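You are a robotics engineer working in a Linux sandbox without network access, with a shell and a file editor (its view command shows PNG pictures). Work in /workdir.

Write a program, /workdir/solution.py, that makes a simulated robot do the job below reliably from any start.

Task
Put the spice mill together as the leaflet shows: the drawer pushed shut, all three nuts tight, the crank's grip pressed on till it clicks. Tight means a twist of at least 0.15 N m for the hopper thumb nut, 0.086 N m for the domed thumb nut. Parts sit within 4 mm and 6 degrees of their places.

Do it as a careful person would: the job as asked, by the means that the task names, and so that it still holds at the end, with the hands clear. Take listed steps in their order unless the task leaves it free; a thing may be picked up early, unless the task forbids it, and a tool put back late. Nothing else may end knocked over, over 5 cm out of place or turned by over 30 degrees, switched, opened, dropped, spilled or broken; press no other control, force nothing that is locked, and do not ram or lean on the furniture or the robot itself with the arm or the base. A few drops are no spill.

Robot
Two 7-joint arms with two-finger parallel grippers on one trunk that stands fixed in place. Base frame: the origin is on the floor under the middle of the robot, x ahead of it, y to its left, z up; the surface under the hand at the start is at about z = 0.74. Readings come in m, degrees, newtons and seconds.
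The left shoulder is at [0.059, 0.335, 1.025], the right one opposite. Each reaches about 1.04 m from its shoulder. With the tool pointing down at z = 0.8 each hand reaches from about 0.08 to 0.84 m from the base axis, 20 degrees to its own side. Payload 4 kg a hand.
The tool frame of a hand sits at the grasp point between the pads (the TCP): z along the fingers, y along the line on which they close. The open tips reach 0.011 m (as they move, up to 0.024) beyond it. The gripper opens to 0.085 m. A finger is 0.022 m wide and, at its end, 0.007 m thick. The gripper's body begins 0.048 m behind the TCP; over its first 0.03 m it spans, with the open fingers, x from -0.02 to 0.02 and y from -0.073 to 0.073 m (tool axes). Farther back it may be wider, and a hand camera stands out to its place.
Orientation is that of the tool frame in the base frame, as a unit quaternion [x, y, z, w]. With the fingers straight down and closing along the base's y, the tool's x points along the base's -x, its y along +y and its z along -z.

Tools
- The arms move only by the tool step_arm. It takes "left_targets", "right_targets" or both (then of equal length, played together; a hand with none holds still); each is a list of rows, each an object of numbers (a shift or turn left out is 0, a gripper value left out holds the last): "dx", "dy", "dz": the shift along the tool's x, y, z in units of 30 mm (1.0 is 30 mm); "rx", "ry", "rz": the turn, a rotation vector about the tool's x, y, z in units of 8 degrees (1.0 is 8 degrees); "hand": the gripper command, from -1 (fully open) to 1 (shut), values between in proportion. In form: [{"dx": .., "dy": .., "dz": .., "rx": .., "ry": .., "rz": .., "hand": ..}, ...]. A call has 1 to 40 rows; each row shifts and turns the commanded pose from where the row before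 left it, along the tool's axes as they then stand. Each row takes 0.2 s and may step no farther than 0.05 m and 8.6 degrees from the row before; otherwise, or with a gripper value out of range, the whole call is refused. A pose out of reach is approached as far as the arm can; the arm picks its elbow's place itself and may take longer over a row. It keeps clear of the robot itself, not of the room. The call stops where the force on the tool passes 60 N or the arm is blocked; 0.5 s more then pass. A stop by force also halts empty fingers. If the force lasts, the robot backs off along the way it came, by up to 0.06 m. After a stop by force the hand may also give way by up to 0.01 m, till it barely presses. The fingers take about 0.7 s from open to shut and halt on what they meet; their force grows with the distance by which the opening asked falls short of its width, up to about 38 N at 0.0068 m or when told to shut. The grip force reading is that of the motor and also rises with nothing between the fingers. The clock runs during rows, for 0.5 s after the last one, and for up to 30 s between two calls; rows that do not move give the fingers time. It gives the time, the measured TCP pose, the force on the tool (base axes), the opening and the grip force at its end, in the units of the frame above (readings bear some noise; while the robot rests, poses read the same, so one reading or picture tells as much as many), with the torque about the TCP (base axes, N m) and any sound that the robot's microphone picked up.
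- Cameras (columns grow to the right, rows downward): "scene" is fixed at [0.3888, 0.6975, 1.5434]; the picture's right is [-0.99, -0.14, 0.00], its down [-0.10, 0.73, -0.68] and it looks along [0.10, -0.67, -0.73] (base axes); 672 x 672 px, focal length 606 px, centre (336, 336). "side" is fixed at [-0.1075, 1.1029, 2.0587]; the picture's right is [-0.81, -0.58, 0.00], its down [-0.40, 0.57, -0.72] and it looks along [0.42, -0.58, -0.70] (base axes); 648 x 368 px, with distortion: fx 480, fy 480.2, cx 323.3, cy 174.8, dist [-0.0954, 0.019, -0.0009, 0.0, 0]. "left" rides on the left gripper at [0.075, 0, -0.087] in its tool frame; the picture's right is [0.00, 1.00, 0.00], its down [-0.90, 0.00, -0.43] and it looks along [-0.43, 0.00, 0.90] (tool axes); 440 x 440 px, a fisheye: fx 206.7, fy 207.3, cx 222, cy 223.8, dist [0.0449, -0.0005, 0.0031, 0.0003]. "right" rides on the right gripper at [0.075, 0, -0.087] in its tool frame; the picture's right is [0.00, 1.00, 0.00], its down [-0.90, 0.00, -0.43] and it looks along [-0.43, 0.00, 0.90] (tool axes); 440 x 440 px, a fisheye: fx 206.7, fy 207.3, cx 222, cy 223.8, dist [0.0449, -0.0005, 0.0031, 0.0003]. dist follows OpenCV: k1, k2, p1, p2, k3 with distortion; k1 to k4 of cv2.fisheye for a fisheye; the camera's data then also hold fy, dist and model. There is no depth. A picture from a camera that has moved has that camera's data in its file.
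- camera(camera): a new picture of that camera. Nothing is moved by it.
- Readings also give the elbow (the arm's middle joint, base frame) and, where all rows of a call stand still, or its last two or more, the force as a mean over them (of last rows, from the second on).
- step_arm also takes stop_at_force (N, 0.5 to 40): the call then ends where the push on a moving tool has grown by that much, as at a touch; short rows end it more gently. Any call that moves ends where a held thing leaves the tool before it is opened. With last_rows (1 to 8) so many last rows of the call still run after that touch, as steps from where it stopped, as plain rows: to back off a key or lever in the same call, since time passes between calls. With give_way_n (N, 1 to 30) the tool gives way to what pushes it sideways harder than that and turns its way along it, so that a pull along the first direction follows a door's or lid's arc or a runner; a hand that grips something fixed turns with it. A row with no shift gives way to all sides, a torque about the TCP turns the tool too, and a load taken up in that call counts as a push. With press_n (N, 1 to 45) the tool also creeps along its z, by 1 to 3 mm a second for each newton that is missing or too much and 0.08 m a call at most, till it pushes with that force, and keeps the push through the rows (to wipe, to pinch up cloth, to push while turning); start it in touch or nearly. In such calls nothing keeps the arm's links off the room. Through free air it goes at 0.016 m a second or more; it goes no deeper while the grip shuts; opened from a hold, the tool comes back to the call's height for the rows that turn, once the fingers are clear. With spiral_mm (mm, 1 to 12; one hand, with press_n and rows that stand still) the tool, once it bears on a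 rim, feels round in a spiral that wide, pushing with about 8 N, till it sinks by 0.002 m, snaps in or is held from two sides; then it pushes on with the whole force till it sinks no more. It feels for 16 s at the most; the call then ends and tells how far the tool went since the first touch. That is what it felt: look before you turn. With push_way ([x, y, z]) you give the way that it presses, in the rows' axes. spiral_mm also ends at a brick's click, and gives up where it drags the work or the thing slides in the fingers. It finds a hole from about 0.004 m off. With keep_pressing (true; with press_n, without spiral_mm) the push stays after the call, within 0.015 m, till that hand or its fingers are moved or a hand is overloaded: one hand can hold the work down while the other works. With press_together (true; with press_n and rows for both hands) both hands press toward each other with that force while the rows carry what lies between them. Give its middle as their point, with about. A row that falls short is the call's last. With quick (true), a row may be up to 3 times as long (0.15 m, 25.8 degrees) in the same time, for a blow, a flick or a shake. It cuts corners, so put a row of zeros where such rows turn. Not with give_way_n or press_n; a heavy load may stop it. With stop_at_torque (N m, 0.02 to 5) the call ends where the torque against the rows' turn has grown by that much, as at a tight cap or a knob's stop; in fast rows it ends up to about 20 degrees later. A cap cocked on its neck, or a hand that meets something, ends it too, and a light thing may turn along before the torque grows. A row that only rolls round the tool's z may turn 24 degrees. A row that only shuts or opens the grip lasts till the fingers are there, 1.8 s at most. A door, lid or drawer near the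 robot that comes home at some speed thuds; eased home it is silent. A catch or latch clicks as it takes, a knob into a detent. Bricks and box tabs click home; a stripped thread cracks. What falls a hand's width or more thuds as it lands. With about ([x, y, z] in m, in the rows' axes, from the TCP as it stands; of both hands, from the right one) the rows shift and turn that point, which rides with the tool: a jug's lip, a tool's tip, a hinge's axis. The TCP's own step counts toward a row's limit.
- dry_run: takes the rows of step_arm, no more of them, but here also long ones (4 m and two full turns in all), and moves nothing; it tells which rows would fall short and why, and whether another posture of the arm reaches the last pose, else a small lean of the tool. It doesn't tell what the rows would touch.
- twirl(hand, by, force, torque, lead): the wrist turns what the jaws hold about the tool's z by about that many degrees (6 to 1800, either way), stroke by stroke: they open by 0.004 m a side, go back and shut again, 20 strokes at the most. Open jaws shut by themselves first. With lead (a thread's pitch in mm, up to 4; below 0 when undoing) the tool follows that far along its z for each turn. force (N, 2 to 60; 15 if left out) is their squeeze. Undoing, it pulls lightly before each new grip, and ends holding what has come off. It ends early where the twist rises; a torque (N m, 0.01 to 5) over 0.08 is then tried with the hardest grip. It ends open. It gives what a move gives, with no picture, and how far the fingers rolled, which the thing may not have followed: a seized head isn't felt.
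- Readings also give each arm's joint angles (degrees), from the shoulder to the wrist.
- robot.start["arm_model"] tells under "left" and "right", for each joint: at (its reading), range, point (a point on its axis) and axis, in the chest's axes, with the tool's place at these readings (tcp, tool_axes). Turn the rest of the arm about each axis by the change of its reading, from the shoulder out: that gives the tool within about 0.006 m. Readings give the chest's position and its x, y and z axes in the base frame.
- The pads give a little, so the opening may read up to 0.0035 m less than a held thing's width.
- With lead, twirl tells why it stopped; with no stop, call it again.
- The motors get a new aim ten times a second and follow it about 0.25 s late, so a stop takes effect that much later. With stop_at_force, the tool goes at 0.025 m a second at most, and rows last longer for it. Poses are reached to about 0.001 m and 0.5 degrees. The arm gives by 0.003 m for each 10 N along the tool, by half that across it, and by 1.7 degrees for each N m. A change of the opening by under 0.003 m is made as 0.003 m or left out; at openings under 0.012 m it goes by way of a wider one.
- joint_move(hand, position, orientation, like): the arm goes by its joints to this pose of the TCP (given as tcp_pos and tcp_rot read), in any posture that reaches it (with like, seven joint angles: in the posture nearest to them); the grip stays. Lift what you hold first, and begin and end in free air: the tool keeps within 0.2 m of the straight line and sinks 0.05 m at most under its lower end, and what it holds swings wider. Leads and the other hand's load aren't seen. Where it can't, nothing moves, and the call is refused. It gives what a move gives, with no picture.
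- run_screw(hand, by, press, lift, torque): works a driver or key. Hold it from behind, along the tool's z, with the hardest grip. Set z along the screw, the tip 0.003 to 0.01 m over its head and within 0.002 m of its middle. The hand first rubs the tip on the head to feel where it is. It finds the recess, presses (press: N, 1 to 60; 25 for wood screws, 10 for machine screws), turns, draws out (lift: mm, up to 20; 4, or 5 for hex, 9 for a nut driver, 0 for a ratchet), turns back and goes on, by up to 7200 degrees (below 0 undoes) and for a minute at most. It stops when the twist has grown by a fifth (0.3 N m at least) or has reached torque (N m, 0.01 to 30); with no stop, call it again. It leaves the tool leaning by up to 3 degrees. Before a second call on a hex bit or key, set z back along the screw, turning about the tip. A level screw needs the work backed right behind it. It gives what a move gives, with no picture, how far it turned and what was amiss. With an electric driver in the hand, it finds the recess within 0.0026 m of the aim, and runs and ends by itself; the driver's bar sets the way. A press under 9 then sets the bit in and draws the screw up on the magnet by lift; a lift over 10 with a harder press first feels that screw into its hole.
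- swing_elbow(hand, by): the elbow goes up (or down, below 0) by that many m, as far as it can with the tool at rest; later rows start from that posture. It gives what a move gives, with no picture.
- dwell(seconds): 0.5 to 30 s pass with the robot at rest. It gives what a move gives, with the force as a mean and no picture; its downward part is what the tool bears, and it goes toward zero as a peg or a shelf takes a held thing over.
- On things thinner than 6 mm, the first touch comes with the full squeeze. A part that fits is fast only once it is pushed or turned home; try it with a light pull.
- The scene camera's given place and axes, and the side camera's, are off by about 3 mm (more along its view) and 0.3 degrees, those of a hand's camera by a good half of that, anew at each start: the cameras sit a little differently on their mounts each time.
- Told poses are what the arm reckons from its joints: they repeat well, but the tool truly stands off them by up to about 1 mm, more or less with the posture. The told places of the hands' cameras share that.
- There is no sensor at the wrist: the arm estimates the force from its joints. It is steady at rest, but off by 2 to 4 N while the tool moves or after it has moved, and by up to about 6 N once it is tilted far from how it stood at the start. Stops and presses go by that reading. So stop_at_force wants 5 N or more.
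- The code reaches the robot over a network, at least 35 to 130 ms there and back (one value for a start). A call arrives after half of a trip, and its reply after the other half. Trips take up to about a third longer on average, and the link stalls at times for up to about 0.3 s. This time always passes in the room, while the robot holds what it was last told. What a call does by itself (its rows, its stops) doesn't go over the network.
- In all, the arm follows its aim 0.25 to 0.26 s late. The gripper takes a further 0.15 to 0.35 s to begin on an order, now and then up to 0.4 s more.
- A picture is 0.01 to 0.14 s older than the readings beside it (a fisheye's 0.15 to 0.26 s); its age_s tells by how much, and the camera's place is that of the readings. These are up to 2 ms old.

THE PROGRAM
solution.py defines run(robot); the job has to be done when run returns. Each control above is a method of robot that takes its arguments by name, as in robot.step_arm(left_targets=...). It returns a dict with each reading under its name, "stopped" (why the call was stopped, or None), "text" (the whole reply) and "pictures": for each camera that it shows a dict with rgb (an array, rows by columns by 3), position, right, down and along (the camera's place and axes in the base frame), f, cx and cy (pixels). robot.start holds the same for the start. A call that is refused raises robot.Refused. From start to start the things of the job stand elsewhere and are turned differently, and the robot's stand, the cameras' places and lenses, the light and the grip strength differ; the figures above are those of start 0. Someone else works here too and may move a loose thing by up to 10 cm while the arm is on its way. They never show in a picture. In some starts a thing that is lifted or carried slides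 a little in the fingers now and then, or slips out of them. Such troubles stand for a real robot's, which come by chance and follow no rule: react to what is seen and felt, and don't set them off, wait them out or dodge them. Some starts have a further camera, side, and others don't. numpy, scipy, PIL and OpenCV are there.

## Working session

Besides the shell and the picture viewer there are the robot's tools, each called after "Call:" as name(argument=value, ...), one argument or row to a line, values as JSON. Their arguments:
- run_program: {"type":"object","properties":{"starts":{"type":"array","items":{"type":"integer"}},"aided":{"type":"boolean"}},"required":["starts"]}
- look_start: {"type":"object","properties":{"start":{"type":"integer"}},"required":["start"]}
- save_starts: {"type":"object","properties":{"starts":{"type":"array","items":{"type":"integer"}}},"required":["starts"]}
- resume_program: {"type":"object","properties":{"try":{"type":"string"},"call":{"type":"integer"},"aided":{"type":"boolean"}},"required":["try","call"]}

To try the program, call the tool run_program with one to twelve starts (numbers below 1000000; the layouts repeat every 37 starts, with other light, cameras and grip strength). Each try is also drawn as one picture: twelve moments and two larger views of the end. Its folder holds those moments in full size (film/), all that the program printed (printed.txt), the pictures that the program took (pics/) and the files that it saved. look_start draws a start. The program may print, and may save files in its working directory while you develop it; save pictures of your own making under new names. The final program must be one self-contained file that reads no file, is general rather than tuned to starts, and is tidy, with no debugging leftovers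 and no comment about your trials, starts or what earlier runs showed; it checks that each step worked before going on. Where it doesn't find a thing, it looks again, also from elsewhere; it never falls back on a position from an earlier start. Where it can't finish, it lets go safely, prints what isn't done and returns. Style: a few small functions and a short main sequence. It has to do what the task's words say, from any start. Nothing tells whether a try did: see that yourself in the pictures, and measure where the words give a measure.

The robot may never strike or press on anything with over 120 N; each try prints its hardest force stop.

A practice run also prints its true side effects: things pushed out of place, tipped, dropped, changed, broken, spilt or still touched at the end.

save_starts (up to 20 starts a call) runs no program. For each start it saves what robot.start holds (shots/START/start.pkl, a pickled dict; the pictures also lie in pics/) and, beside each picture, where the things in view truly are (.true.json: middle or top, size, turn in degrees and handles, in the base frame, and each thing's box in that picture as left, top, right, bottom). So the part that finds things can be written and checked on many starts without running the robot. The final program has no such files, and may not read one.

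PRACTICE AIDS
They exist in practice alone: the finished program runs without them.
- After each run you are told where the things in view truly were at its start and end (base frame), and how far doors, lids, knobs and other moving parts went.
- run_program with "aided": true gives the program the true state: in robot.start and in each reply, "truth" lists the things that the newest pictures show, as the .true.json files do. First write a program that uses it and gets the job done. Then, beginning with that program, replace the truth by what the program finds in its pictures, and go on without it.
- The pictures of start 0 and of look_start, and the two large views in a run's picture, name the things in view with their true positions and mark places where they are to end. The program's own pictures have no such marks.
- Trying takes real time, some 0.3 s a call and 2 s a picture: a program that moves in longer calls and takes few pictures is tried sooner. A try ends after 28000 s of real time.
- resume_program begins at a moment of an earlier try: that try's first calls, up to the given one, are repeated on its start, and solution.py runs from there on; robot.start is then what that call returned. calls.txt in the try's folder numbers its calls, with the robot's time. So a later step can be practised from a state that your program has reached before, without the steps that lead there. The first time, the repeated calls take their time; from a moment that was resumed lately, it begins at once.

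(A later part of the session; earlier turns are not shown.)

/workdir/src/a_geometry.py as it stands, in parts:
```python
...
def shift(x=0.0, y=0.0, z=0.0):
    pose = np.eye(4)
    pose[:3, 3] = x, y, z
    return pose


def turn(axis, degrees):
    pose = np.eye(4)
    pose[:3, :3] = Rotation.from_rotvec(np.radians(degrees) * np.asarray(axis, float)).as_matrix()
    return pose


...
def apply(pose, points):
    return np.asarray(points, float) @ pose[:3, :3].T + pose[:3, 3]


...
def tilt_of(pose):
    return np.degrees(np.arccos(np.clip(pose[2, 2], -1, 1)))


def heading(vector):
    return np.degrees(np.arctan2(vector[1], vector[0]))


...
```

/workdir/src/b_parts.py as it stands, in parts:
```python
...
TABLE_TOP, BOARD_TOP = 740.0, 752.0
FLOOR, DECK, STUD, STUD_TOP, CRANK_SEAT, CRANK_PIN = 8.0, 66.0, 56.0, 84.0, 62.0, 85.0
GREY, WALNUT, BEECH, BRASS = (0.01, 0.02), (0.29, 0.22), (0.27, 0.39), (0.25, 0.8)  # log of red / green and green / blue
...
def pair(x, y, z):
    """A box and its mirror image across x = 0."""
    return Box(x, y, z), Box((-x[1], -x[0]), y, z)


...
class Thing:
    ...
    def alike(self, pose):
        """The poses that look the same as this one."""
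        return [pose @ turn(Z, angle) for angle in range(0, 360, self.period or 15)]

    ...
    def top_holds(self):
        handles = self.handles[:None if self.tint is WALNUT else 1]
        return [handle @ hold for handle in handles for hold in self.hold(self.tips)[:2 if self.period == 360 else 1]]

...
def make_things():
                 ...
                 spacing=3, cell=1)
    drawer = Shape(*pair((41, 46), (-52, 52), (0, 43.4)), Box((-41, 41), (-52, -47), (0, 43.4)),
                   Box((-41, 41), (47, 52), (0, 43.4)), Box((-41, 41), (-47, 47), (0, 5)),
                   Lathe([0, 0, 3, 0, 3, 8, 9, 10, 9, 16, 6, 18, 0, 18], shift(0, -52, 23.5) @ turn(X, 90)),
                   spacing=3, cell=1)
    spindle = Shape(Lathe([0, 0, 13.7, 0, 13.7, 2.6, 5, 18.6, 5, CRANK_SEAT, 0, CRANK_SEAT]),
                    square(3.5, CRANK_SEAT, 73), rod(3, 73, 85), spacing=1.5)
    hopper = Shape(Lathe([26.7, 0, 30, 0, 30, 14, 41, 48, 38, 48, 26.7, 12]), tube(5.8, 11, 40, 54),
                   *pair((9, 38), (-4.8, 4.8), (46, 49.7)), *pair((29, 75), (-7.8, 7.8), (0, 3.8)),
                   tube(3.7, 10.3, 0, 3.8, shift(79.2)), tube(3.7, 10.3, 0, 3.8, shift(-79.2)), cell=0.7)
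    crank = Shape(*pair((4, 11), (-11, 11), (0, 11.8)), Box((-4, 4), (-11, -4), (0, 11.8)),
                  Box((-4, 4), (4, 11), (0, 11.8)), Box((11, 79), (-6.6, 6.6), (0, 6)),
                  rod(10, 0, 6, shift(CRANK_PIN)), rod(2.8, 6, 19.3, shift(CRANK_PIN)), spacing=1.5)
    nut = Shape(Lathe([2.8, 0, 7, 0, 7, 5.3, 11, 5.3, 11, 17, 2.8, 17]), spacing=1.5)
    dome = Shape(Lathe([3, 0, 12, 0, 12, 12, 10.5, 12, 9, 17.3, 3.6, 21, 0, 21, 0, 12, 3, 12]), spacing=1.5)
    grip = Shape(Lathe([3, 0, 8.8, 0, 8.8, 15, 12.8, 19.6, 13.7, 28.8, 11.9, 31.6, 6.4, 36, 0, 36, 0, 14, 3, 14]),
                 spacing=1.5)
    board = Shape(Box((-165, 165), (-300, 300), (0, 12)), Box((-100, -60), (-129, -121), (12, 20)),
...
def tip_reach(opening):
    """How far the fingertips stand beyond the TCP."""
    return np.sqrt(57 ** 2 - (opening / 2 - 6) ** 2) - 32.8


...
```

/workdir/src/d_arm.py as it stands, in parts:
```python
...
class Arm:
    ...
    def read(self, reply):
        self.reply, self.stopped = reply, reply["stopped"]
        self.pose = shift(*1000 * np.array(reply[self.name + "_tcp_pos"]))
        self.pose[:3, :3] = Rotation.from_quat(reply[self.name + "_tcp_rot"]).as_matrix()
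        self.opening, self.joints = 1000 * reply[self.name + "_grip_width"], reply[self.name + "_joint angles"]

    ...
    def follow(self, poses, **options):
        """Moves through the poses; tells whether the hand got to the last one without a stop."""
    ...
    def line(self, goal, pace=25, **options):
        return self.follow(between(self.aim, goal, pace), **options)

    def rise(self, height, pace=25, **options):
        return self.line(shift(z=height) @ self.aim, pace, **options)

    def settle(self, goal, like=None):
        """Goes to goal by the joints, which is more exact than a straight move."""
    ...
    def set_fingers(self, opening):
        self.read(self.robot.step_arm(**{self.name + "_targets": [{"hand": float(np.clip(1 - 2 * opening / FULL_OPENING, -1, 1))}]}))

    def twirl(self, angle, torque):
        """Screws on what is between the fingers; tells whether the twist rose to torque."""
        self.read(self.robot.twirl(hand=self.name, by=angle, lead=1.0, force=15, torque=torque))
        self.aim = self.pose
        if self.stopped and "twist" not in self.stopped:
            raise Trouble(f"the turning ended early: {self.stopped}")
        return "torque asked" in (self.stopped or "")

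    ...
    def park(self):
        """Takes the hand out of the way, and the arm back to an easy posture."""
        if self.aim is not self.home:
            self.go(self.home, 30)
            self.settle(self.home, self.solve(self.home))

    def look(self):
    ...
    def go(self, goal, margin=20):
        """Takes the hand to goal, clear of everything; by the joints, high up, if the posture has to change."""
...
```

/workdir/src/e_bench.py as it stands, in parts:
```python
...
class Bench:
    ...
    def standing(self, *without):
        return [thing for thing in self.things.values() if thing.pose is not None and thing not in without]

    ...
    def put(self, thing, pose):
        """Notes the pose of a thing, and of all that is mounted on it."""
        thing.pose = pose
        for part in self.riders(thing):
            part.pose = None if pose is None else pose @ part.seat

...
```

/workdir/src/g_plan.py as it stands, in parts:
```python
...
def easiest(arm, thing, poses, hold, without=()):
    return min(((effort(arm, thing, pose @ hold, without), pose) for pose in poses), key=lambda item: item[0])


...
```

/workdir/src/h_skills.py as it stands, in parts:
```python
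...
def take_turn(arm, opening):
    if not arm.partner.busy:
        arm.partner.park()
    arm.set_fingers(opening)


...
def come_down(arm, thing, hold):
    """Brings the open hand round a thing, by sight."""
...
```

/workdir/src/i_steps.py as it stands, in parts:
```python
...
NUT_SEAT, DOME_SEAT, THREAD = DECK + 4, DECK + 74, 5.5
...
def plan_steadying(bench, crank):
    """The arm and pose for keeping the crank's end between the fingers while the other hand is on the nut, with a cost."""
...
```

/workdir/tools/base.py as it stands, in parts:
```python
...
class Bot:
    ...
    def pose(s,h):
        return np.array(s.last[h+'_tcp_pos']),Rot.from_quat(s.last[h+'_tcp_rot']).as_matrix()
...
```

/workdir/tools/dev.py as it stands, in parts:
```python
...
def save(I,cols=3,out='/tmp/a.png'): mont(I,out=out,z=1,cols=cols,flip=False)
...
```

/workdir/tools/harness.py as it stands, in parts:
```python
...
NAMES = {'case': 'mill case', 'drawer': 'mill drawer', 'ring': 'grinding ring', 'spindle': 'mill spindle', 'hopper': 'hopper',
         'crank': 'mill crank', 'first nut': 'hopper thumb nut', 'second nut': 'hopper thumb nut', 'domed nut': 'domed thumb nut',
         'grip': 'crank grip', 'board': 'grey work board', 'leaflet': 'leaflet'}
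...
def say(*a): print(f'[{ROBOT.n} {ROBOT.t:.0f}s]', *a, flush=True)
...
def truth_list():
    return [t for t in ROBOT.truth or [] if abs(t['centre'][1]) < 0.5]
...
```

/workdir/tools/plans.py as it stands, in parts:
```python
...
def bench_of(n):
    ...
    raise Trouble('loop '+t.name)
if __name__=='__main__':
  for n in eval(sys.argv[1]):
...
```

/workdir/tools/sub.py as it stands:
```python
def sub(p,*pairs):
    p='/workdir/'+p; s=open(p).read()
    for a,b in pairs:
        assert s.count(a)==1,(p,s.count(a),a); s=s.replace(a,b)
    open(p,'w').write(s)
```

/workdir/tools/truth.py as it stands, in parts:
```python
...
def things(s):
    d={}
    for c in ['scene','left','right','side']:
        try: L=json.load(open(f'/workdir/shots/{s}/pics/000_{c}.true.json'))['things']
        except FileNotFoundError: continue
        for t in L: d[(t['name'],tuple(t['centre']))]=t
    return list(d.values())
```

```bash
cd /workdir; cat > tools/top.py <<'EOF'
from plans import *
def top(B,label='',z=0.62):
    im=np.full((int(640*z),int(960*z),3),255,np.uint8)
    def px(p): return np.stack([(480-p[:,1])*z,(860-p[:,0])*z],1).astype(int)
    for t in B.standing():
        p=apply(t.pose,t.shape.skin); p=p[p[:,2]<900] if t is B.leaflet else p
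        u=px(p); ok=(u[:,0]>=0)&(u[:,1]>=0)&(u[:,0]<im.shape[1])&(u[:,1]<im.shape[0])
        col={GREY:(90,90,90),WALNUT:(30,60,120),BEECH:(60,160,220),BRASS:(0,170,170)}[t.tint]
        im[u[ok,1],u[ok,0]]=col if t is not B.leaflet else (230,200,200)
        if t.radius and tilt_of(t.pose)>2: cv2.putText(im,'%s%d'%(t.name[0],tilt_of(t.pose)),tuple(px(t.pose[None,:3,3])[0]+[8,0]),0,0.35,(0,0,255),1)
    cv2.line(im,*map(tuple,px(apply(B.case.pose,[[0,-60,0],[0,-110,0]]))),(0,0,255),2)
    cv2.putText(im,str(label),(4,14),0,0.5,(255,0,0),1); return im
if __name__=='__main__': save([top(bench_of(n),n) for n in eval(sys.argv[1])],cols=3)
EOF
cd tools; OMP_NUM_THREADS=1 python3 top.py "[0,4,8,14,15,16,19,21,27]"; grep -E "^layout|TROUBLE" /tmp/p1 | grep -B1 TROUBLE | grep -v '^--' | paste - - | cut -c1-130; tail -1 /tmp/p1
```

```text
layout 0 case [665.39 124.43 752.  ] yaw 75.9 tilt 0.0	  TROUBLE there is no way to take hold of the crank
layout 4 case [558.36   0.04 752.  ] yaw -91.1 tilt 0.0	  TROUBLE there is no way to take hold of the grip
layout 8 case [557.13  76.6  752.  ] yaw -88.8 tilt 0.0	  TROUBLE there is no way to take hold of the grip
layout 10 case [662.81 378.38 752.  ] yaw 21.8 tilt 0.0	  TROUBLE loop drawer
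layout 14 case [459.66 121.47 752.  ] yaw 169.3 tilt 0.0	  TROUBLE there is no way to take hold of the grip
layout 15 case [604.31 106.14 752.  ] yaw -94.1 tilt 0.0	  TROUBLE there is no way to take hold of the crank
layout 16 case [735.27 134.5  752.  ] yaw -84.3 tilt 0.0	  TROUBLE there is no room for the case
layout 19 case [713.07  82.19 752.  ] yaw -92.3 tilt 0.0	  TROUBLE loop drawer
  33sTraceback (most recent call last):
  File "/workdir/tools/top.py", line 13, in <module>
    if __name__=='__main__': save([top(bench_of(n),n) for n in eval(sys.argv[1])],cols=3)
                                       ~~~~~~~~^^^
  File "/workdir/tools/plans.py", line 4, in bench_of
    d=pickle.load(open(f'/workdir/layouts/{n}.pkl','rb')); st=dict(d['info'],stopped=None)
                  ~~~~^^^^^^^^^^^^^^^^^^^^^^^^^^^^^^^^^^
FileNotFoundError: [Errno 2] No such file or directory: '/workdir/layouts/27.pkl'
```

View /tmp/a.png

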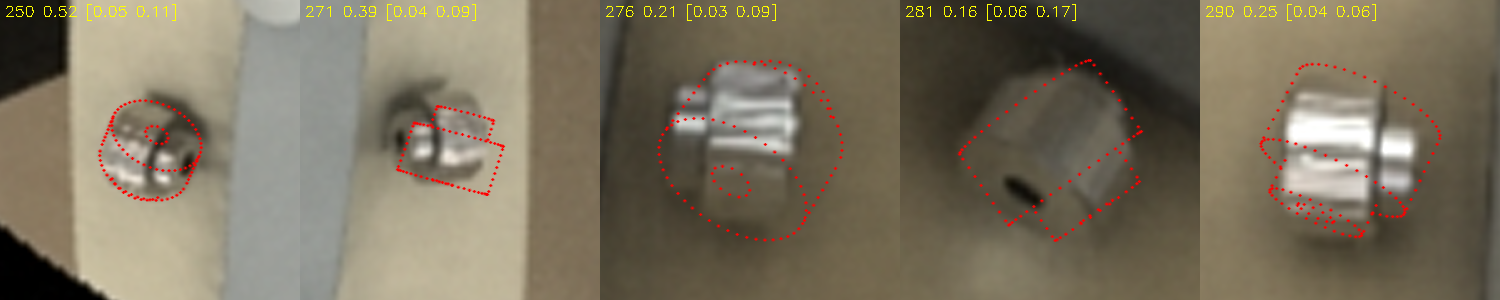

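```bash
cd /workdir/tools; OMP_NUM_THREADS=1 python3 top.py "[0,4,8,10,14,15,16,19,21]"; ls ../layouts | wc -l; ls -d ../runs/026* | wc -l
```

```text
36
12
```

View /tmp/a.png

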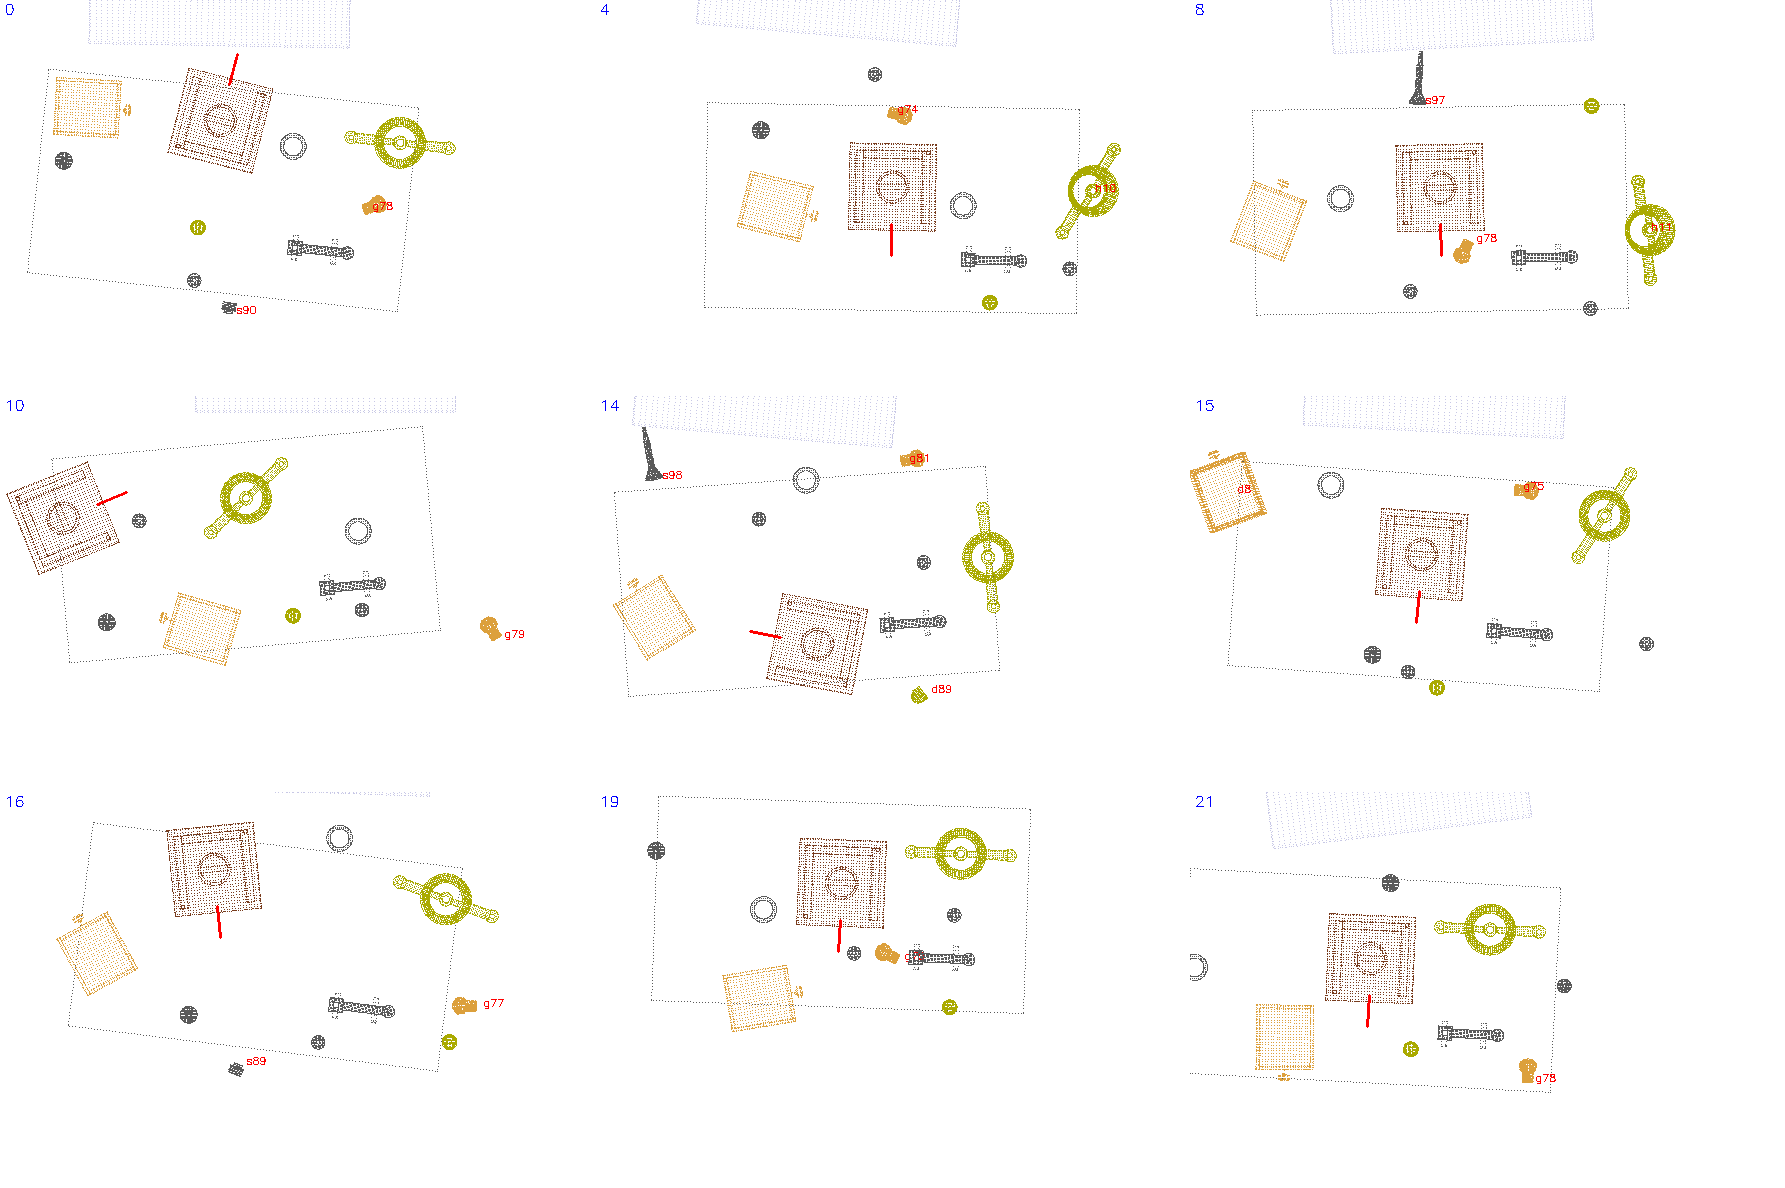

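```bash
cd /workdir; cat tools/sv.py tools/detect.py tools/build.py; ls runs | tr '\n' ' '; ls runs/026_start45 | tr '\n' ' '
```

```text
import sys; sys.path.insert(0,'/workdir/tools')
from dev import *
def sdir(s): return sorted(glob.glob(f'/workdir/runs/02[3-9]_start{s}'))[-1]
STARTS=[s for s in range(37) if s!=27]
def survey_views(s, cal=True):
    d=sdir(s); V=[vload(d,n) for n in vlist(d)]
    for h in ('left','right'):
        W=[v for v in V if v.d['hand']==h]
        class A: mount=CAMERA_MOUNT
        if cal: Arm.calibrate(A(),W)
    return V
def struth(s):
    d=sdir(s); T=pickle.load(open(d+'/end_truth.pkl','rb')); T0=pickle.load(open(d+'/start_info.pkl','rb'))['truth']
    for n in vlist(d): T0=T0+pickle.load(open(f'{d}/v{n:04d}.pkl','rb'))['truth']
    out=[t for t in T if abs(t['centre'][1])<0.5]
    for t in T0:
        if abs(t['centre'][1])<0.5 and not any(o['name']==t['name'] and np.linalg.norm(np.subtract(o['centre'],t['centre']))<0.03 for o in out): out.append(t)
    return out
def struth(s):
    d=sdir(s); T0=[]
    for n in vlist(d)[::-1]: T0=T0+pickle.load(open(f'{d}/v{n:04d}.pkl','rb'))['truth']
    T0+=pickle.load(open(d+'/start_info.pkl','rb'))['truth']; out=[]
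    for t in T0:
        if abs(t['centre'][1])<0.5 and not any(o['name']==t['name'] and np.linalg.norm(np.subtract(o['centre'],t['centre']))<0.02 for o in out): out.append(t)
    return out
NAMES = {'case': 'mill case', 'drawer': 'mill drawer', 'ring': 'grinding ring', 'spindle': 'mill spindle', 'hopper': 'hopper',
         'crank': 'mill crank', 'first nut': 'hopper thumb nut', 'second nut': 'hopper thumb nut', 'domed nut': 'domed thumb nut',
         'grip': 'crank grip', 'board': 'grey work board', 'leaflet': 'leaflet'}
def seed(bench,T):
    for k, t in bench.things.items():
        m = [x for x in T if x['name'] == NAMES[k]]; m = m[1:] if k == 'second nut' else m
        x = m[0]; c = np.array(x['centre']) * 1000; t.truth=x
        if k == 'board': t.pose = shift(c[0], c[1], 740) @ turn(Z, x['yaw'] + 90)
        elif k == 'leaflet': t.pose = shift(c[0], c[1], 740) @ turn(Z, x['yaw'] + 90) @ shift(-96) @ turn(Y, 36)
        else: t.pose = shift(*c) @ turn(Z, x['yaw']) @ turn(X, x['tilt']) @ shift(*-t.shape.middle)
# runs the search on the saved surveys, fills gaps from the truth, and saves the poses for offline planning
import sys; sys.path.insert(0,'/workdir/tools')
from sv import *
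B=Bench(); os.makedirs('/workdir/layouts',exist_ok=True)
for s in eval(sys.argv[1]):
    V=survey_views(s); TR=struth(s); seed(B,TR); true={k:t.pose for k,t in B.things.items()}
    for t in [B.case]+B.parts: t.pose=None
    for h in ('left','right'):
        W=[v for v in V if v.d['hand']==h]; c=colour_cast(B,W)
        for v in W: v.tint-=c
    for t in [B.case]+B.parts:
        search(B,t,V[2:]); bad=t.pose is None
        if not bad:
            c=apply(t.pose,t.shape.middle); x=min([x for x in TR if x['name']==NAMES[t.name]],key=lambda x:np.linalg.norm(np.array(x['centre'])*1000-c)); e=c-np.array(x['centre'])*1000
            bad=np.linalg.norm(e)>5 or abs(tilt_of(t.pose)-x['tilt'])>6 or t.period and abs(wrap(heading(t.pose[:3,0])-x['yaw'],180 if t is B.case else t.period))>4
            if t is B.case and abs(wrap(heading(t.pose[:3,0])-x['yaw']))>90: t.pose=t.pose@turn(Z,180)
            if bad: print(s,t.name,e.round(1),round(tilt_of(t.pose)),x['tilt'],flush=True)
        if t.pose is None or bad and np.linalg.norm(e)>15:
            sc,p=match(B,t,apply(true[t.name],t.shape.middle),V); print(s,t.name,'missed',t.truth['centre'],t.truth['tilt'],'at truth %.2f'%sc,flush=True); t.pose=p if sc>0.45 else B.resting(t,true[t.name])
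    pickle.dump(dict(poses={k:t.pose for k,t in B.things.items()},info=pickle.load(open(sdir(s)+'/start_info.pkl','rb'))),open(f'/workdir/layouts/{s%37}.pkl','wb'))
"""usage: build.py [tail.py] [ckpt.pkl]  -> writes solution.py"""
import sys,glob,base64
src=''.join(open(f).read() for f in sorted(glob.glob('/workdir/src/?_*.py')))
if len(sys.argv)>1:
    src+=open('/workdir/tools/harness.py').read()
    src+='\nCKPT=%r\n'%(base64.b64encode(open(sys.argv[2],'rb').read()) if len(sys.argv)>2 else None)
    src+=open(sys.argv[1]).read()
open('/workdir/solution.py','w').write(src); compile(src,'s','exec'); print(len(src.splitlines()),'lines')
003_start24 004_start0 005_start0 006_start30 006_start35 007_start27 008_start27 009_start27 010_start27 011_start27 012_start27 013_start27 014_start27 015_start27 016_start27 017_start27 018_start27 019_start27 020_start27 021_start27 022_start27 023_start0 023_start1 023_start10 023_start11 023_start2 023_start3 023_start4 023_start5 023_start6 023_start7 023_start8 023_start9 024_start12 024_start13 024_start14 024_start15 024_start16 024_start17 024_start18 024_start19 024_start20 024_start21 024_start22 024_start23 025_start24 025_start25 025_start26 025_start28 025_start29 025_start30 025_start31 025_start32 025_start33 025_start34 025_start35 025_start36 026_start37 026_start38 026_start39 026_start40 026_start41 026_start42 026_start43 026_start44 026_start45 026_start46 026_start47 026_start48 027_start0 027_start1 027_start2 027_start27 027_start3 027_start30 027_start35 027_start4 028_start1 028_start2 028_start27 028_start3 028_start30 028_start35 028_start4 028_start5 029_start35 030_start27 030_start35 030_start64 030_start72 calllog.txt calls.txt film film.png log.txt pics printed.txt solution.py start_info.pkl v0001.pkl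 v0002.pkl v0008.pkl v0015.pkl v0022.pkl v0026.pkl v0030.pkl v0034.pkl v0041.pkl v0045.pkl v0049.pkl v0053.pkl 
```

```bash
cd /workdir; cat > /tmp/e.py <<'EOF'
from sub import sub
sub('src/b_parts.py',('8.0, 66.0, 56.0, 84.0','8.0, 66.0, 55.15, 84.0'),('shift(79.2)','shift(78)'),('shift(-79.2)','shift(-78)'),('pair((29, 75)','pair((29, 74)'))
EOF
PYTHONPATH=tools python3 /tmp/e.py; cat > exp/torq.py <<'EOF'
def tr(n):
    x=[t for t in truth_list() if t['name']==NAMES[n]]
    return [(np.array(t['centre'])*1000,t['tilt'],t['yaw']) for t in x]
def main(bench, left):
    grip, crank, case = bench.things['grip'], bench.things['crank'], bench.case
    arm = bench.arms[0]
    take_turn(arm, 0)
    top = apply(crank.pose, (CRANK_PIN, 0, 6 + 36))
    _, pose = easiest(arm, grip, grip.alike(grip.pose), grip.top_holds()[0])
    tool = pose @ grip.top_holds()[0]; tool[:3, 3] = top + (tip_reach(0) + 8) * Z
    arm.line(tool, 10); arm.settle(tool); arm.line(shift(z=-20) @ tool, 2, stop_at_force=5)
    for f in (12, 15, 18, 24):
        arm.follow([arm.aim] * 8, press_n=f); say(f, arm.reply.get('heard'))
        if arm.reply.get('heard'): break
    arm.rise(15, 5); arm.set_fingers(41); arm.look(); say(tr('grip'), tr('crank'))
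    arm.line(shift(*(1.0, 2.0, -5)) @ pose @ grip.top_holds()[0], 5); arm.set_fingers(0)
    for k in range(4):
        arm.rise(1.5, 1); arm.look(); say('pull', arm.pose[:3, 3], arm.reply['left_ft_force'], tr('grip'), tr('crank'))
    arm.set_fingers(41); arm.rise(50, 10); arm.look(); say('free', tr('grip'), tr('crank'), tr('domed nut'))
    for name, side in (('first nut', 1), ('second nut', -1)):
        nut = bench.things[name]; nut.seat = shift(side * STUD, side * STUD, NUT_SEAT); bench.put(case, case.pose)
        arm = bench.arms[1]; hold = nut.top_holds()[0]
        _, nut.pose = easiest(arm, nut, nut.alike(nut.pose), hold); come_down(arm, nut, hold)
        for by, tq in ([(-40, q) for q in (0.1, 0.13, 0.16, 0.19, 0.22, 0.26)] if side > 0 else [(60, q) for q in (0.2, 0.25, 0.3, 0.4, 0.6, 1.0)] + [(-40, q) for q in (0.2, 0.3, 0.4, 0.6)]):
            arm.read(ROBOT.twirl(hand=arm.name, by=by, lead=np.sign(by) * 1.0, force=15, torque=tq)); arm.aim = arm.pose; r = arm.reply
            arm.look(); say(name, by, tq, r['fingers rolled'], r.get('heard'), r['stopped'], [(t[0][2], t[2]) for t in tr(name)])
        arm.set_fingers(36); arm.rise(50, 10)
    arm.park()
EOF
./b torq runs/028_start35/ck_11.pkl
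```

```text
1723 lines
```

Call:
resume_program(
  try="028_start35",
  call=574,
  aided=true,
)

```text
start 35: the program ran to its end; ended at 1650 s after 85 calls; force stops 0; side effects: none; picture: runs/031_start35/film.png
truly, at the start (base frame, m): mill case middle [0.474, -0.006, 0.794], turned -87.0 degrees; mill drawer middle [0.344, 0.167, 0.774], turned 33.0 degrees; grinding ring middle [0.54, 0.309, 0.756], turned 105.0 degrees; mill spindle middle [0.476, 0.134, 0.795], turned 99.0 degrees; hopper middle [0.54, -0.193, 0.779], turned -87.0 degrees; mill crank middle [0.369, -0.18, 0.77], turned -87.0 degrees; hopper thumb nut middle [0.324, -0.225, 0.76], turned 41.0 degrees; hopper thumb nut middle [0.38, -0.353, 0.748], turned -160.0 degrees; domed thumb nut middle [0.441, -0.297, 0.762], turned 103.0 degrees; crank grip middle [0.626, -0.031, 0.752], turned 12.0 degrees; leaflet middle [0.766, -0.142, 0.873], turned -87.0 degrees; grey work board middle [0.439, -0.008, 0.75], turned -87.0 degrees
truly, at the end (base frame, m): mill case middle [0.476, -0.009, 0.794], turned -91.0 degrees; mill drawer middle [0.462, -0.009, 0.782], turned -91.0 degrees; grinding ring middle [0.476, -0.01, 0.826], turned -49.0 degrees; mill spindle middle [0.476, -0.009, 0.861], turned 38.0 degrees; hopper middle [0.476, -0.01, 0.845], turned -46.0 degrees; mill crank middle [0.507, 0.02, 0.89], turned 44.0 degrees; hopper thumb nut middle [0.531, -0.065, 0.831], turned 56.0 degrees; hopper thumb nut middle [0.421, 0.046, 0.831], turned -68.0 degrees; domed thumb nut middle [0.477, -0.009, 0.902], turned 39.0 degrees; crank grip middle [0.538, 0.05, 0.903], turned -142.0 degrees
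```

```bash
cd /workdir; cat runs/031_start35/log.txt | sed 's/array//g' | cut -c1-200
```

```text
[579 1403s] 12 None
[580 1405s] 15 None
[581 1407s] 18 snap
[584 1410s] [(([535.,  59., 900.]), 3, -138.0)] [(([506.,  27., 888.]), 3, 48.0)]
[588 1415s] pull [532.1  58.5 911.8] [-1.5, 0.3, 0.8] [(([534.,  57., 902.]), 2, -139.0)] [(([505.,  25., 889.]), 2, 48.0)]
[590 1416s] pull [531.9  58.5 913.1] [-1.7, -0.4, -0.9] [(([534.,  58., 903.]), 1, -139.0)] [(([505.,  25., 890.]), 1, 48.0)]
[592 1418s] pull [532.4  58.6 914.8] [-1.5, -0.2, -0.8] [(([534.,  58., 905.]), 1, -139.0)] [(([505.,  26., 891.]), 1, 48.0)]
[594 1420s] pull [532.1  59.  916.3] [-1.8, -0.6, -0.7] [(([534.,  58., 906.]), 1, -139.0)] [(([505.,  26., 893.]), 1, 48.0)]
[597 1423s] free [(([535.,  58., 904.]), 0, -139.0)] [(([506.,  26., 890.]), 0, 48.0)] [(([478.,  -6., 902.]), 0, 42.0)]
[606 1438s] confirm first nut 0.79 moved [-0.4 -0.3 -0. ] 0.0 err [ 0.7 -1.2 -0.3] tilt 0 yaw 19.0 
[608 1441s] confirm first nut 0.81 moved [-0.1  0.3  0. ] 0.0 err [ 0.5 -0.8 -0.3] tilt 0 yaw 19.0 
[612 1456s] first nut -40 0.1 0.0 None the twist at the wrist rose to the torque asked for [(np.float64(831.0), 19.0), (np.float64(831.0), -147.0)]
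[614 1468s] first nut -40 0.13 0.0 None the twist at the wrist rose to the torque asked for [(np.float64(831.0), 18.0), (np.float64(831.0), -147.0)]
[616 1481s] first nut -40 0.16 -2.0 None the twist at the wrist rose to the torque asked for [(np.float64(831.0), 15.0), (np.float64(831.0), -147.0)]
[618 1493s] first nut -40 0.19 -2.0 None the twist at the wrist rose to the torque asked for [(np.float64(831.0), 17.0), (np.float64(831.0), -147.0)]
[620 1506s] first nut -40 0.22 -2.0 None the twist at the wrist rose to the torque asked for [(np.float64(831.0), 21.0), (np.float64(831.0), -147.0)]
[622 1513s] first nut -40 0.26 -40.0 None None [(np.float64(831.0), 60.0), (np.float64(831.0), -147.0)]
[629 1524s] confirm second nut 0.81 moved [-0.9  0.1  0. ] 0.0 err [ 0.1 -1.  -0.3] tilt 0 yaw -147.0 
[631 1526s] confirm second nut 0.81 moved [0.2 0.2 0. ] 0.0 err [ 0.3 -0.8 -0.3] tilt 0 yaw -147.0 
[635 1541s] second nut 60 0.2 1.0 None the twist at the wrist rose to the torque asked for [(np.float64(831.0), 60.0), (np.float64(831.0), -149.0)]
[637 1553s] second nut 60 0.25 1.0 None the twist at the wrist rose to the torque asked for [(np.float64(831.0), 60.0), (np.float64(831.0), -154.0)]
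[639 1565s] second nut 60 0.3 2.0 None the twist at the wrist rose to the torque asked for [(np.float64(831.0), 60.0), (np.float64(831.0), -158.0)]
[641 1582s] second nut 60 0.4 60.0 None None [(np.float64(831.0), 59.0), (np.float64(831.0), -161.0)]
[643 1591s] second nut 60 0.6 60.0 None None [(np.float64(831.0), 57.0), (np.float64(831.0), -164.0)]
[645 1598s] second nut 60 1.0 60.0 None None [(np.float64(831.0), 56.0), (np.float64(831.0), -165.0)]
[647 1610s] second nut -40 0.2 0.0 None the twist at the wrist rose to the torque asked for [(np.float64(831.0), 56.0), (np.float64(831.0), -161.0)]
[649 1624s] second nut -40 0.3 -12.0 None the twist at the wrist rose to the torque asked for [(np.float64(831.0), 56.0), (np.float64(831.0), -149.0)]
[651 1631s] second nut -40 0.4 -40.0 None None [(np.float64(831.0), 56.0), (np.float64(831.0), -109.0)]
[653 1638s] second nut -40 0.6 -40.0 None None [(np.float64(831.0), 56.0), (np.float64(831.0), -68.0)]
[659 1650s] END
```

```bash
cd /workdir; cat > exp/play.py <<'EOF'
def yaws():
    return {n: [t['yaw'] for t in truth_list() if t['name']==NAMES[n]] for n in ('spindle','crank','domed nut','case')}
def main(bench, left):
    grip, crank, case, dome = bench.things['grip'], bench.things['crank'], bench.case, bench.things['domed nut']
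    bench.arms[0].park()
    _, arm, tool = plan_steadying(bench, crank.pose)
    take_turn(arm, 45); arm.go(tool @ shift(z=-35)); arm.line(tool, 6, stop_at_force=7); arm.set_fingers(0); arm.busy = True
    say(arm.name, arm.opening)
    other = arm.partner; hold = dome.top_holds()[0]
    _, dome.pose = easiest(other, dome, dome.alike(dome.pose), hold); come_down(other, dome, hold)
    other.set_fingers(0); other.look(); say('start', yaws(), other.reply[other.name + '_wrist_torque'])
    for k in range(8):
        other.follow([other.aim @ turn(Z, -1.5)] * 2); other.look(); arm.look()
        say(k, '%.1f' % heading(other.pose[:3, 0]), yaws(), other.reply[other.name + '_wrist_torque'])
    for k in range(10):
        other.follow([other.aim @ turn(Z, 1.5)] * 2); other.look(); arm.look()
        say(k, '%.1f' % heading(other.pose[:3, 0]), yaws(), other.reply[other.name + '_wrist_torque'])
    other.set_fingers(36); other.rise(50)
EOF
./b play runs/028_start35/ck_11.pkl
```

```text
1713 lines
```

Call:
resume_program(
  try="028_start35",
  call=574,
  aided=true,
)

```text
start 35: the program ran to its end; ended at 1468 s after 77 calls; force stops 0; side effects: sm crank is still touched; picture: runs/032_start35/film.png
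truly, at the start (base frame, m): mill case middle [0.474, -0.006, 0.794], turned -87.0 degrees; mill drawer middle [0.344, 0.167, 0.774], turned 33.0 degrees; grinding ring middle [0.54, 0.309, 0.756], turned 105.0 degrees; mill spindle middle [0.476, 0.134, 0.795], turned 99.0 degrees; hopper middle [0.54, -0.193, 0.779], turned -87.0 degrees; mill crank middle [0.369, -0.18, 0.77], turned -87.0 degrees; hopper thumb nut middle [0.324, -0.225, 0.76], turned 41.0 degrees; hopper thumb nut middle [0.38, -0.353, 0.748], turned -160.0 degrees; domed thumb nut middle [0.441, -0.297, 0.762], turned 103.0 degrees; crank grip middle [0.626, -0.031, 0.752], turned 12.0 degrees; leaflet middle [0.766, -0.142, 0.873], turned -87.0 degrees; grey work board middle [0.439, -0.008, 0.75], turned -87.0 degrees
truly, at the end (base frame, m): mill case middle [0.477, -0.006, 0.794], turned -87.0 degrees; mill drawer middle [0.463, -0.007, 0.782], turned -87.0 degrees; grinding ring middle [0.477, -0.006, 0.826], turned -44.0 degrees; mill spindle middle [0.477, -0.006, 0.862], turned 42.0 degrees; hopper middle [0.477, -0.006, 0.845], turned -42.0 degrees; mill crank middle [0.506, 0.026, 0.888], turned 48.0 degrees; hopper thumb nut middle [0.535, -0.058, 0.831], turned 19.0 degrees; hopper thumb nut middle [0.419, 0.046, 0.831], turned -147.0 degrees; domed thumb nut middle [0.479, -0.005, 0.903], turned 33.0 degrees; crank grip middle [0.536, 0.059, 0.901], turned -139.0 degrees; grey work board middle [0.439, -0.008, 0.75], turned -87.0 degrees; leaflet middle [0.766, -0.142, 0.873], turned -87.0 degrees
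```

```bash
cd /workdir; cat runs/032_start35/log.txt | sed 's/array//g' | cut -c1-200
```

```text
[584 1412s] left 19.599999999999998
[589 1420s] confirm domed nut 0.67 moved [0.5 2.3 0. ] 0.0 err [-0.9 -1.7 -0.3] tilt 3 yaw 42.0 
[591 1422s] confirm domed nut 0.67 moved [0.2 0.1 0. ] 0.0 err [-0.7 -1.6 -0.3] tilt 3 yaw 42.0 
[595 1427s] start {'spindle': [42.0], 'crank': [48.0], 'domed nut': [42.0], 'case': [-87.0]} [-0.38, 0.14, 0.09]
[598 1428s] 0 49.5 {'spindle': [42.0], 'crank': [48.0], 'domed nut': [43.0], 'case': [-87.0]} [-0.34, 0.05, -0.01]
[601 1430s] 1 51.2 {'spindle': [42.0], 'crank': [48.0], 'domed nut': [43.0], 'case': [-87.0]} [-0.31, 0.04, -0.02]
[604 1432s] 2 52.6 {'spindle': [42.0], 'crank': [48.0], 'domed nut': [44.0], 'case': [-87.0]} [-0.32, -0.03, -0.08]
[607 1435s] 3 54.3 {'spindle': [42.0], 'crank': [48.0], 'domed nut': [44.0], 'case': [-87.0]} [-0.38, 0.01, -0.02]
[610 1437s] 4 55.8 {'spindle': [42.0], 'crank': [48.0], 'domed nut': [44.0], 'case': [-87.0]} [-0.32, 0.04, -0.06]
[613 1439s] 5 57.2 {'spindle': [42.0], 'crank': [48.0], 'domed nut': [45.0], 'case': [-87.0]} [-0.25, 0.03, -0.04]
[616 1441s] 6 58.6 {'spindle': [42.0], 'crank': [48.0], 'domed nut': [46.0], 'case': [-87.0]} [-0.26, 0.03, -0.05]
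[619 1443s] 7 60.1 {'spindle': [42.0], 'crank': [48.0], 'domed nut': [47.0], 'case': [-87.0]} [-0.24, -0.08, 0.0]
[622 1445s] 0 59.0 {'spindle': [42.0], 'crank': [48.0], 'domed nut': [46.0], 'case': [-87.0]} [-0.18, -0.03, 0.25]
[625 1447s] 1 57.6 {'spindle': [42.0], 'crank': [48.0], 'domed nut': [45.0], 'case': [-87.0]} [-0.13, 0.05, 0.26]
[628 1449s] 2 55.9 {'spindle': [42.0], 'crank': [48.0], 'domed nut': [43.0], 'case': [-87.0]} [-0.09, 0.07, 0.22]
[631 1451s] 3 54.5 {'spindle': [42.0], 'crank': [48.0], 'domed nut': [42.0], 'case': [-87.0]} [-0.16, 0.1, 0.2]
[634 1454s] 4 53.0 {'spindle': [41.0], 'crank': [48.0], 'domed nut': [40.0], 'case': [-87.0]} [-0.14, 0.11, 0.2]
[637 1456s] 5 51.6 {'spindle': [41.0], 'crank': [48.0], 'domed nut': [39.0], 'case': [-87.0]} [-0.16, 0.14, 0.2]
[640 1458s] 6 50.1 {'spindle': [41.0], 'crank': [48.0], 'domed nut': [37.0], 'case': [-87.0]} [-0.2, 0.22, 0.2]
[643 1460s] 7 48.7 {'spindle': [41.0], 'crank': [48.0], 'domed nut': [36.0], 'case': [-87.0]} [-0.32, 0.23, 0.22]
[646 1462s] 8 47.1 {'spindle': [41.0], 'crank': [48.0], 'domed nut': [34.0], 'case': [-87.0]} [-0.24, 0.25, 0.24]
[649 1464s] 9 45.6 {'spindle': [41.0], 'crank': [48.0], 'domed nut': [33.0], 'case': [-87.0]} [-0.28, 0.26, 0.2]
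[651 1468s] END
```

```bash
cd /workdir; cat > exp/play.py <<'EOF'
def yaws():
    return [[t['yaw'] for t in truth_list() if t['name']==NAMES[n]] for n in ('spindle','crank','domed nut')]
def main(bench, left):
    grip, crank, case, dome = bench.things['grip'], bench.things['crank'], bench.case, bench.things['domed nut']
    bench.arms[0].park()
    _, arm, tool = plan_steadying(bench, crank.pose)
    take_turn(arm, 45); arm.go(tool @ shift(z=-35)); arm.line(tool, 6, stop_at_force=7); arm.set_fingers(0); arm.busy = True
    other = arm.partner; hold = dome.top_holds()[0]
    _, dome.pose = easiest(other, dome, dome.alike(dome.pose), hold); come_down(other, dome, hold)
    other.set_fingers(0); other.look(); say('start', yaws(), other.reply[other.name + '_wrist_torque'])
    def spin(tag, n, step, **kw):
        for k in range(n):
            other.follow([other.aim @ turn(Z, step / 2), other.aim @ turn(Z, step), other.aim @ turn(Z, step)], **kw); other.look()
            say(tag, '%.1f' % heading(other.pose[:3, 0]), yaws(), other.reply[other.name + '_wrist_torque'][2], other.reply[other.name + '_ft_force'][2], '%.1f' % other.pose[2, 3])
    spin('undo', 12, -6); spin('do', 12, 6); spin('undo', 6, -12)
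    other.follow([other.aim] * 5, press_n=10); spin('press', 12, 6, press_n=10)
    other.set_fingers(36); other.rise(50); other.look(); say(yaws())
EOF
./b play runs/028_start35/ck_11.pkl
```

```text
1712 lines
```

Call:
resume_program(
  try="028_start35",
  call=574,
  aided=true,
)

```text
start 35: the program ran to its end; ended at 1510 s after 109 calls; force stops 0; side effects: sm crank is still touched; picture: runs/033_start35/film.png
truly, at the start (base frame, m): mill case middle [0.474, -0.006, 0.794], turned -87.0 degrees; mill drawer middle [0.344, 0.167, 0.774], turned 33.0 degrees; grinding ring middle [0.54, 0.309, 0.756], turned 105.0 degrees; mill spindle middle [0.476, 0.134, 0.795], turned 99.0 degrees; hopper middle [0.54, -0.193, 0.779], turned -87.0 degrees; mill crank middle [0.369, -0.18, 0.77], turned -87.0 degrees; hopper thumb nut middle [0.324, -0.225, 0.76], turned 41.0 degrees; hopper thumb nut middle [0.38, -0.353, 0.748], turned -160.0 degrees; domed thumb nut middle [0.441, -0.297, 0.762], turned 103.0 degrees; crank grip middle [0.626, -0.031, 0.752], turned 12.0 degrees; leaflet middle [0.766, -0.142, 0.873], turned -87.0 degrees; grey work board middle [0.439, -0.008, 0.75], turned -87.0 degrees
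truly, at the end (base frame, m): mill case middle [0.477, -0.006, 0.794], turned -87.0 degrees; mill drawer middle [0.463, -0.006, 0.782], turned -87.0 degrees; grinding ring middle [0.477, -0.006, 0.826], turned -45.0 degrees; mill spindle middle [0.477, -0.005, 0.862], turned 41.0 degrees; hopper middle [0.477, -0.006, 0.845], turned -42.0 degrees; mill crank middle [0.506, 0.027, 0.888], turned 47.0 degrees; hopper thumb nut middle [0.535, -0.058, 0.831], turned 20.0 degrees; hopper thumb nut middle [0.419, 0.046, 0.831], turned -146.0 degrees; domed thumb nut middle [0.478, -0.004, 0.903], turned 35.0 degrees; crank grip middle [0.536, 0.058, 0.901], turned -140.0 degrees; grey work board middle [0.439, -0.008, 0.75], turned -87.0 degrees; leaflet middle [0.766, -0.142, 0.873], turned -87.0 degrees
```

```bash
cd /workdir; cat runs/033_start35/log.txt | cut -d' ' -f3- | tr -d '[],' | cut -c1-100
```

```text
confirm domed nut 0.65 moved 0.8 2.6 0.  0.0 err -0.6 -1.4 -0.3 tilt 3 yaw 42.0 
confirm domed nut 0.71 moved -0.  0.  0. 0.0 err -0.6 -1.4 -0.3 tilt 3 yaw 42.0 
start 41.0 47.0 42.0 -0.27 0.05 0.16
undo 54.3 41.0 47.0 42.0 0.06 2.6 919.5
undo 60.0 41.0 47.0 47.0 -0.09 2.6 919.5
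undo 66.2 41.0 47.0 53.0 -0.1 2.1 919.4
undo 72.0 41.0 47.0 58.0 0.02 2.7 919.5
undo 78.2 41.0 47.0 65.0 0.03 2.2 919.5
undo 84.0 41.0 47.0 70.0 0.01 3.9 919.5
undo 90.3 41.0 47.0 76.0 -0.01 3.4 919.5
undo 96.1 41.0 47.0 82.0 0.06 4.4 919.4
undo 102.1 41.0 47.0 88.0 0.1 4.2 919.4
undo 108.3 41.0 47.0 94.0 0.07 5.2 919.4
undo 114.2 41.0 47.0 100.0 0.1 4.5 919.4
undo 120.3 41.0 47.0 106.0 0.12 4.4 919.4
do 114.3 41.0 47.0 100.0 0.2 3.5 919.4
do 108.5 41.0 47.0 94.0 0.14 3.8 919.4
do 102.6 41.0 47.0 88.0 0.17 2.8 919.4
do 96.6 41.0 47.0 82.0 0.18 2.9 919.4
do 90.4 41.0 47.0 76.0 0.16 2.4 919.4
do 84.5 41.0 47.0 70.0 0.23 2.6 919.4
do 78.6 41.0 47.0 64.0 0.19 2.4 919.4
do 72.8 41.0 47.0 58.0 0.17 2.3 919.4
do 66.6 41.0 47.0 53.0 0.19 2.5 919.4
do 60.5 41.0 47.0 46.0 0.29 3.1 919.4
do 54.9 41.0 47.0 41.0 0.35 2.5 919.4
do 48.7 41.0 47.0 35.0 0.36 3.1 919.4
undo 59.9 41.0 47.0 46.0 -0.01 2.0 919.4
undo 72.2 41.0 47.0 58.0 0.15 2.3 919.4
undo 84.1 41.0 47.0 70.0 0.1 3.3 919.4
undo 96.2 41.0 47.0 82.0 -0.02 3.5 919.4
undo 108.0 41.0 47.0 93.0 0.04 3.5 919.4
undo 120.2 41.0 47.0 106.0 0.06 5.6 919.4
press 114.4 41.0 47.0 100.0 0.16 9.8 919.3
press 108.6 41.0 47.0 94.0 0.18 10.2 919.3
press 102.5 41.0 47.0 88.0 0.21 9.2 919.3
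press 96.5 41.0 47.0 82.0 0.26 9.7 919.3
press 90.6 41.0 47.0 76.0 0.31 9.9 919.3
press 84.4 41.0 47.0 70.0 0.22 10.6 919.2
press 78.8 41.0 47.0 64.0 0.23 9.2 919.2
press 72.8 41.0 47.0 58.0 0.25 10.1 919.1
press 66.7 41.0 47.0 53.0 0.35 8.0 919.2
press 60.6 41.0 47.0 46.0 0.35 10.3 919.2
press 54.5 41.0 47.0 40.0 0.4 10.9 919.1
press 48.5 41.0 47.0 35.0 0.5 9.7 919.1
41.0 47.0 35.0
END
```

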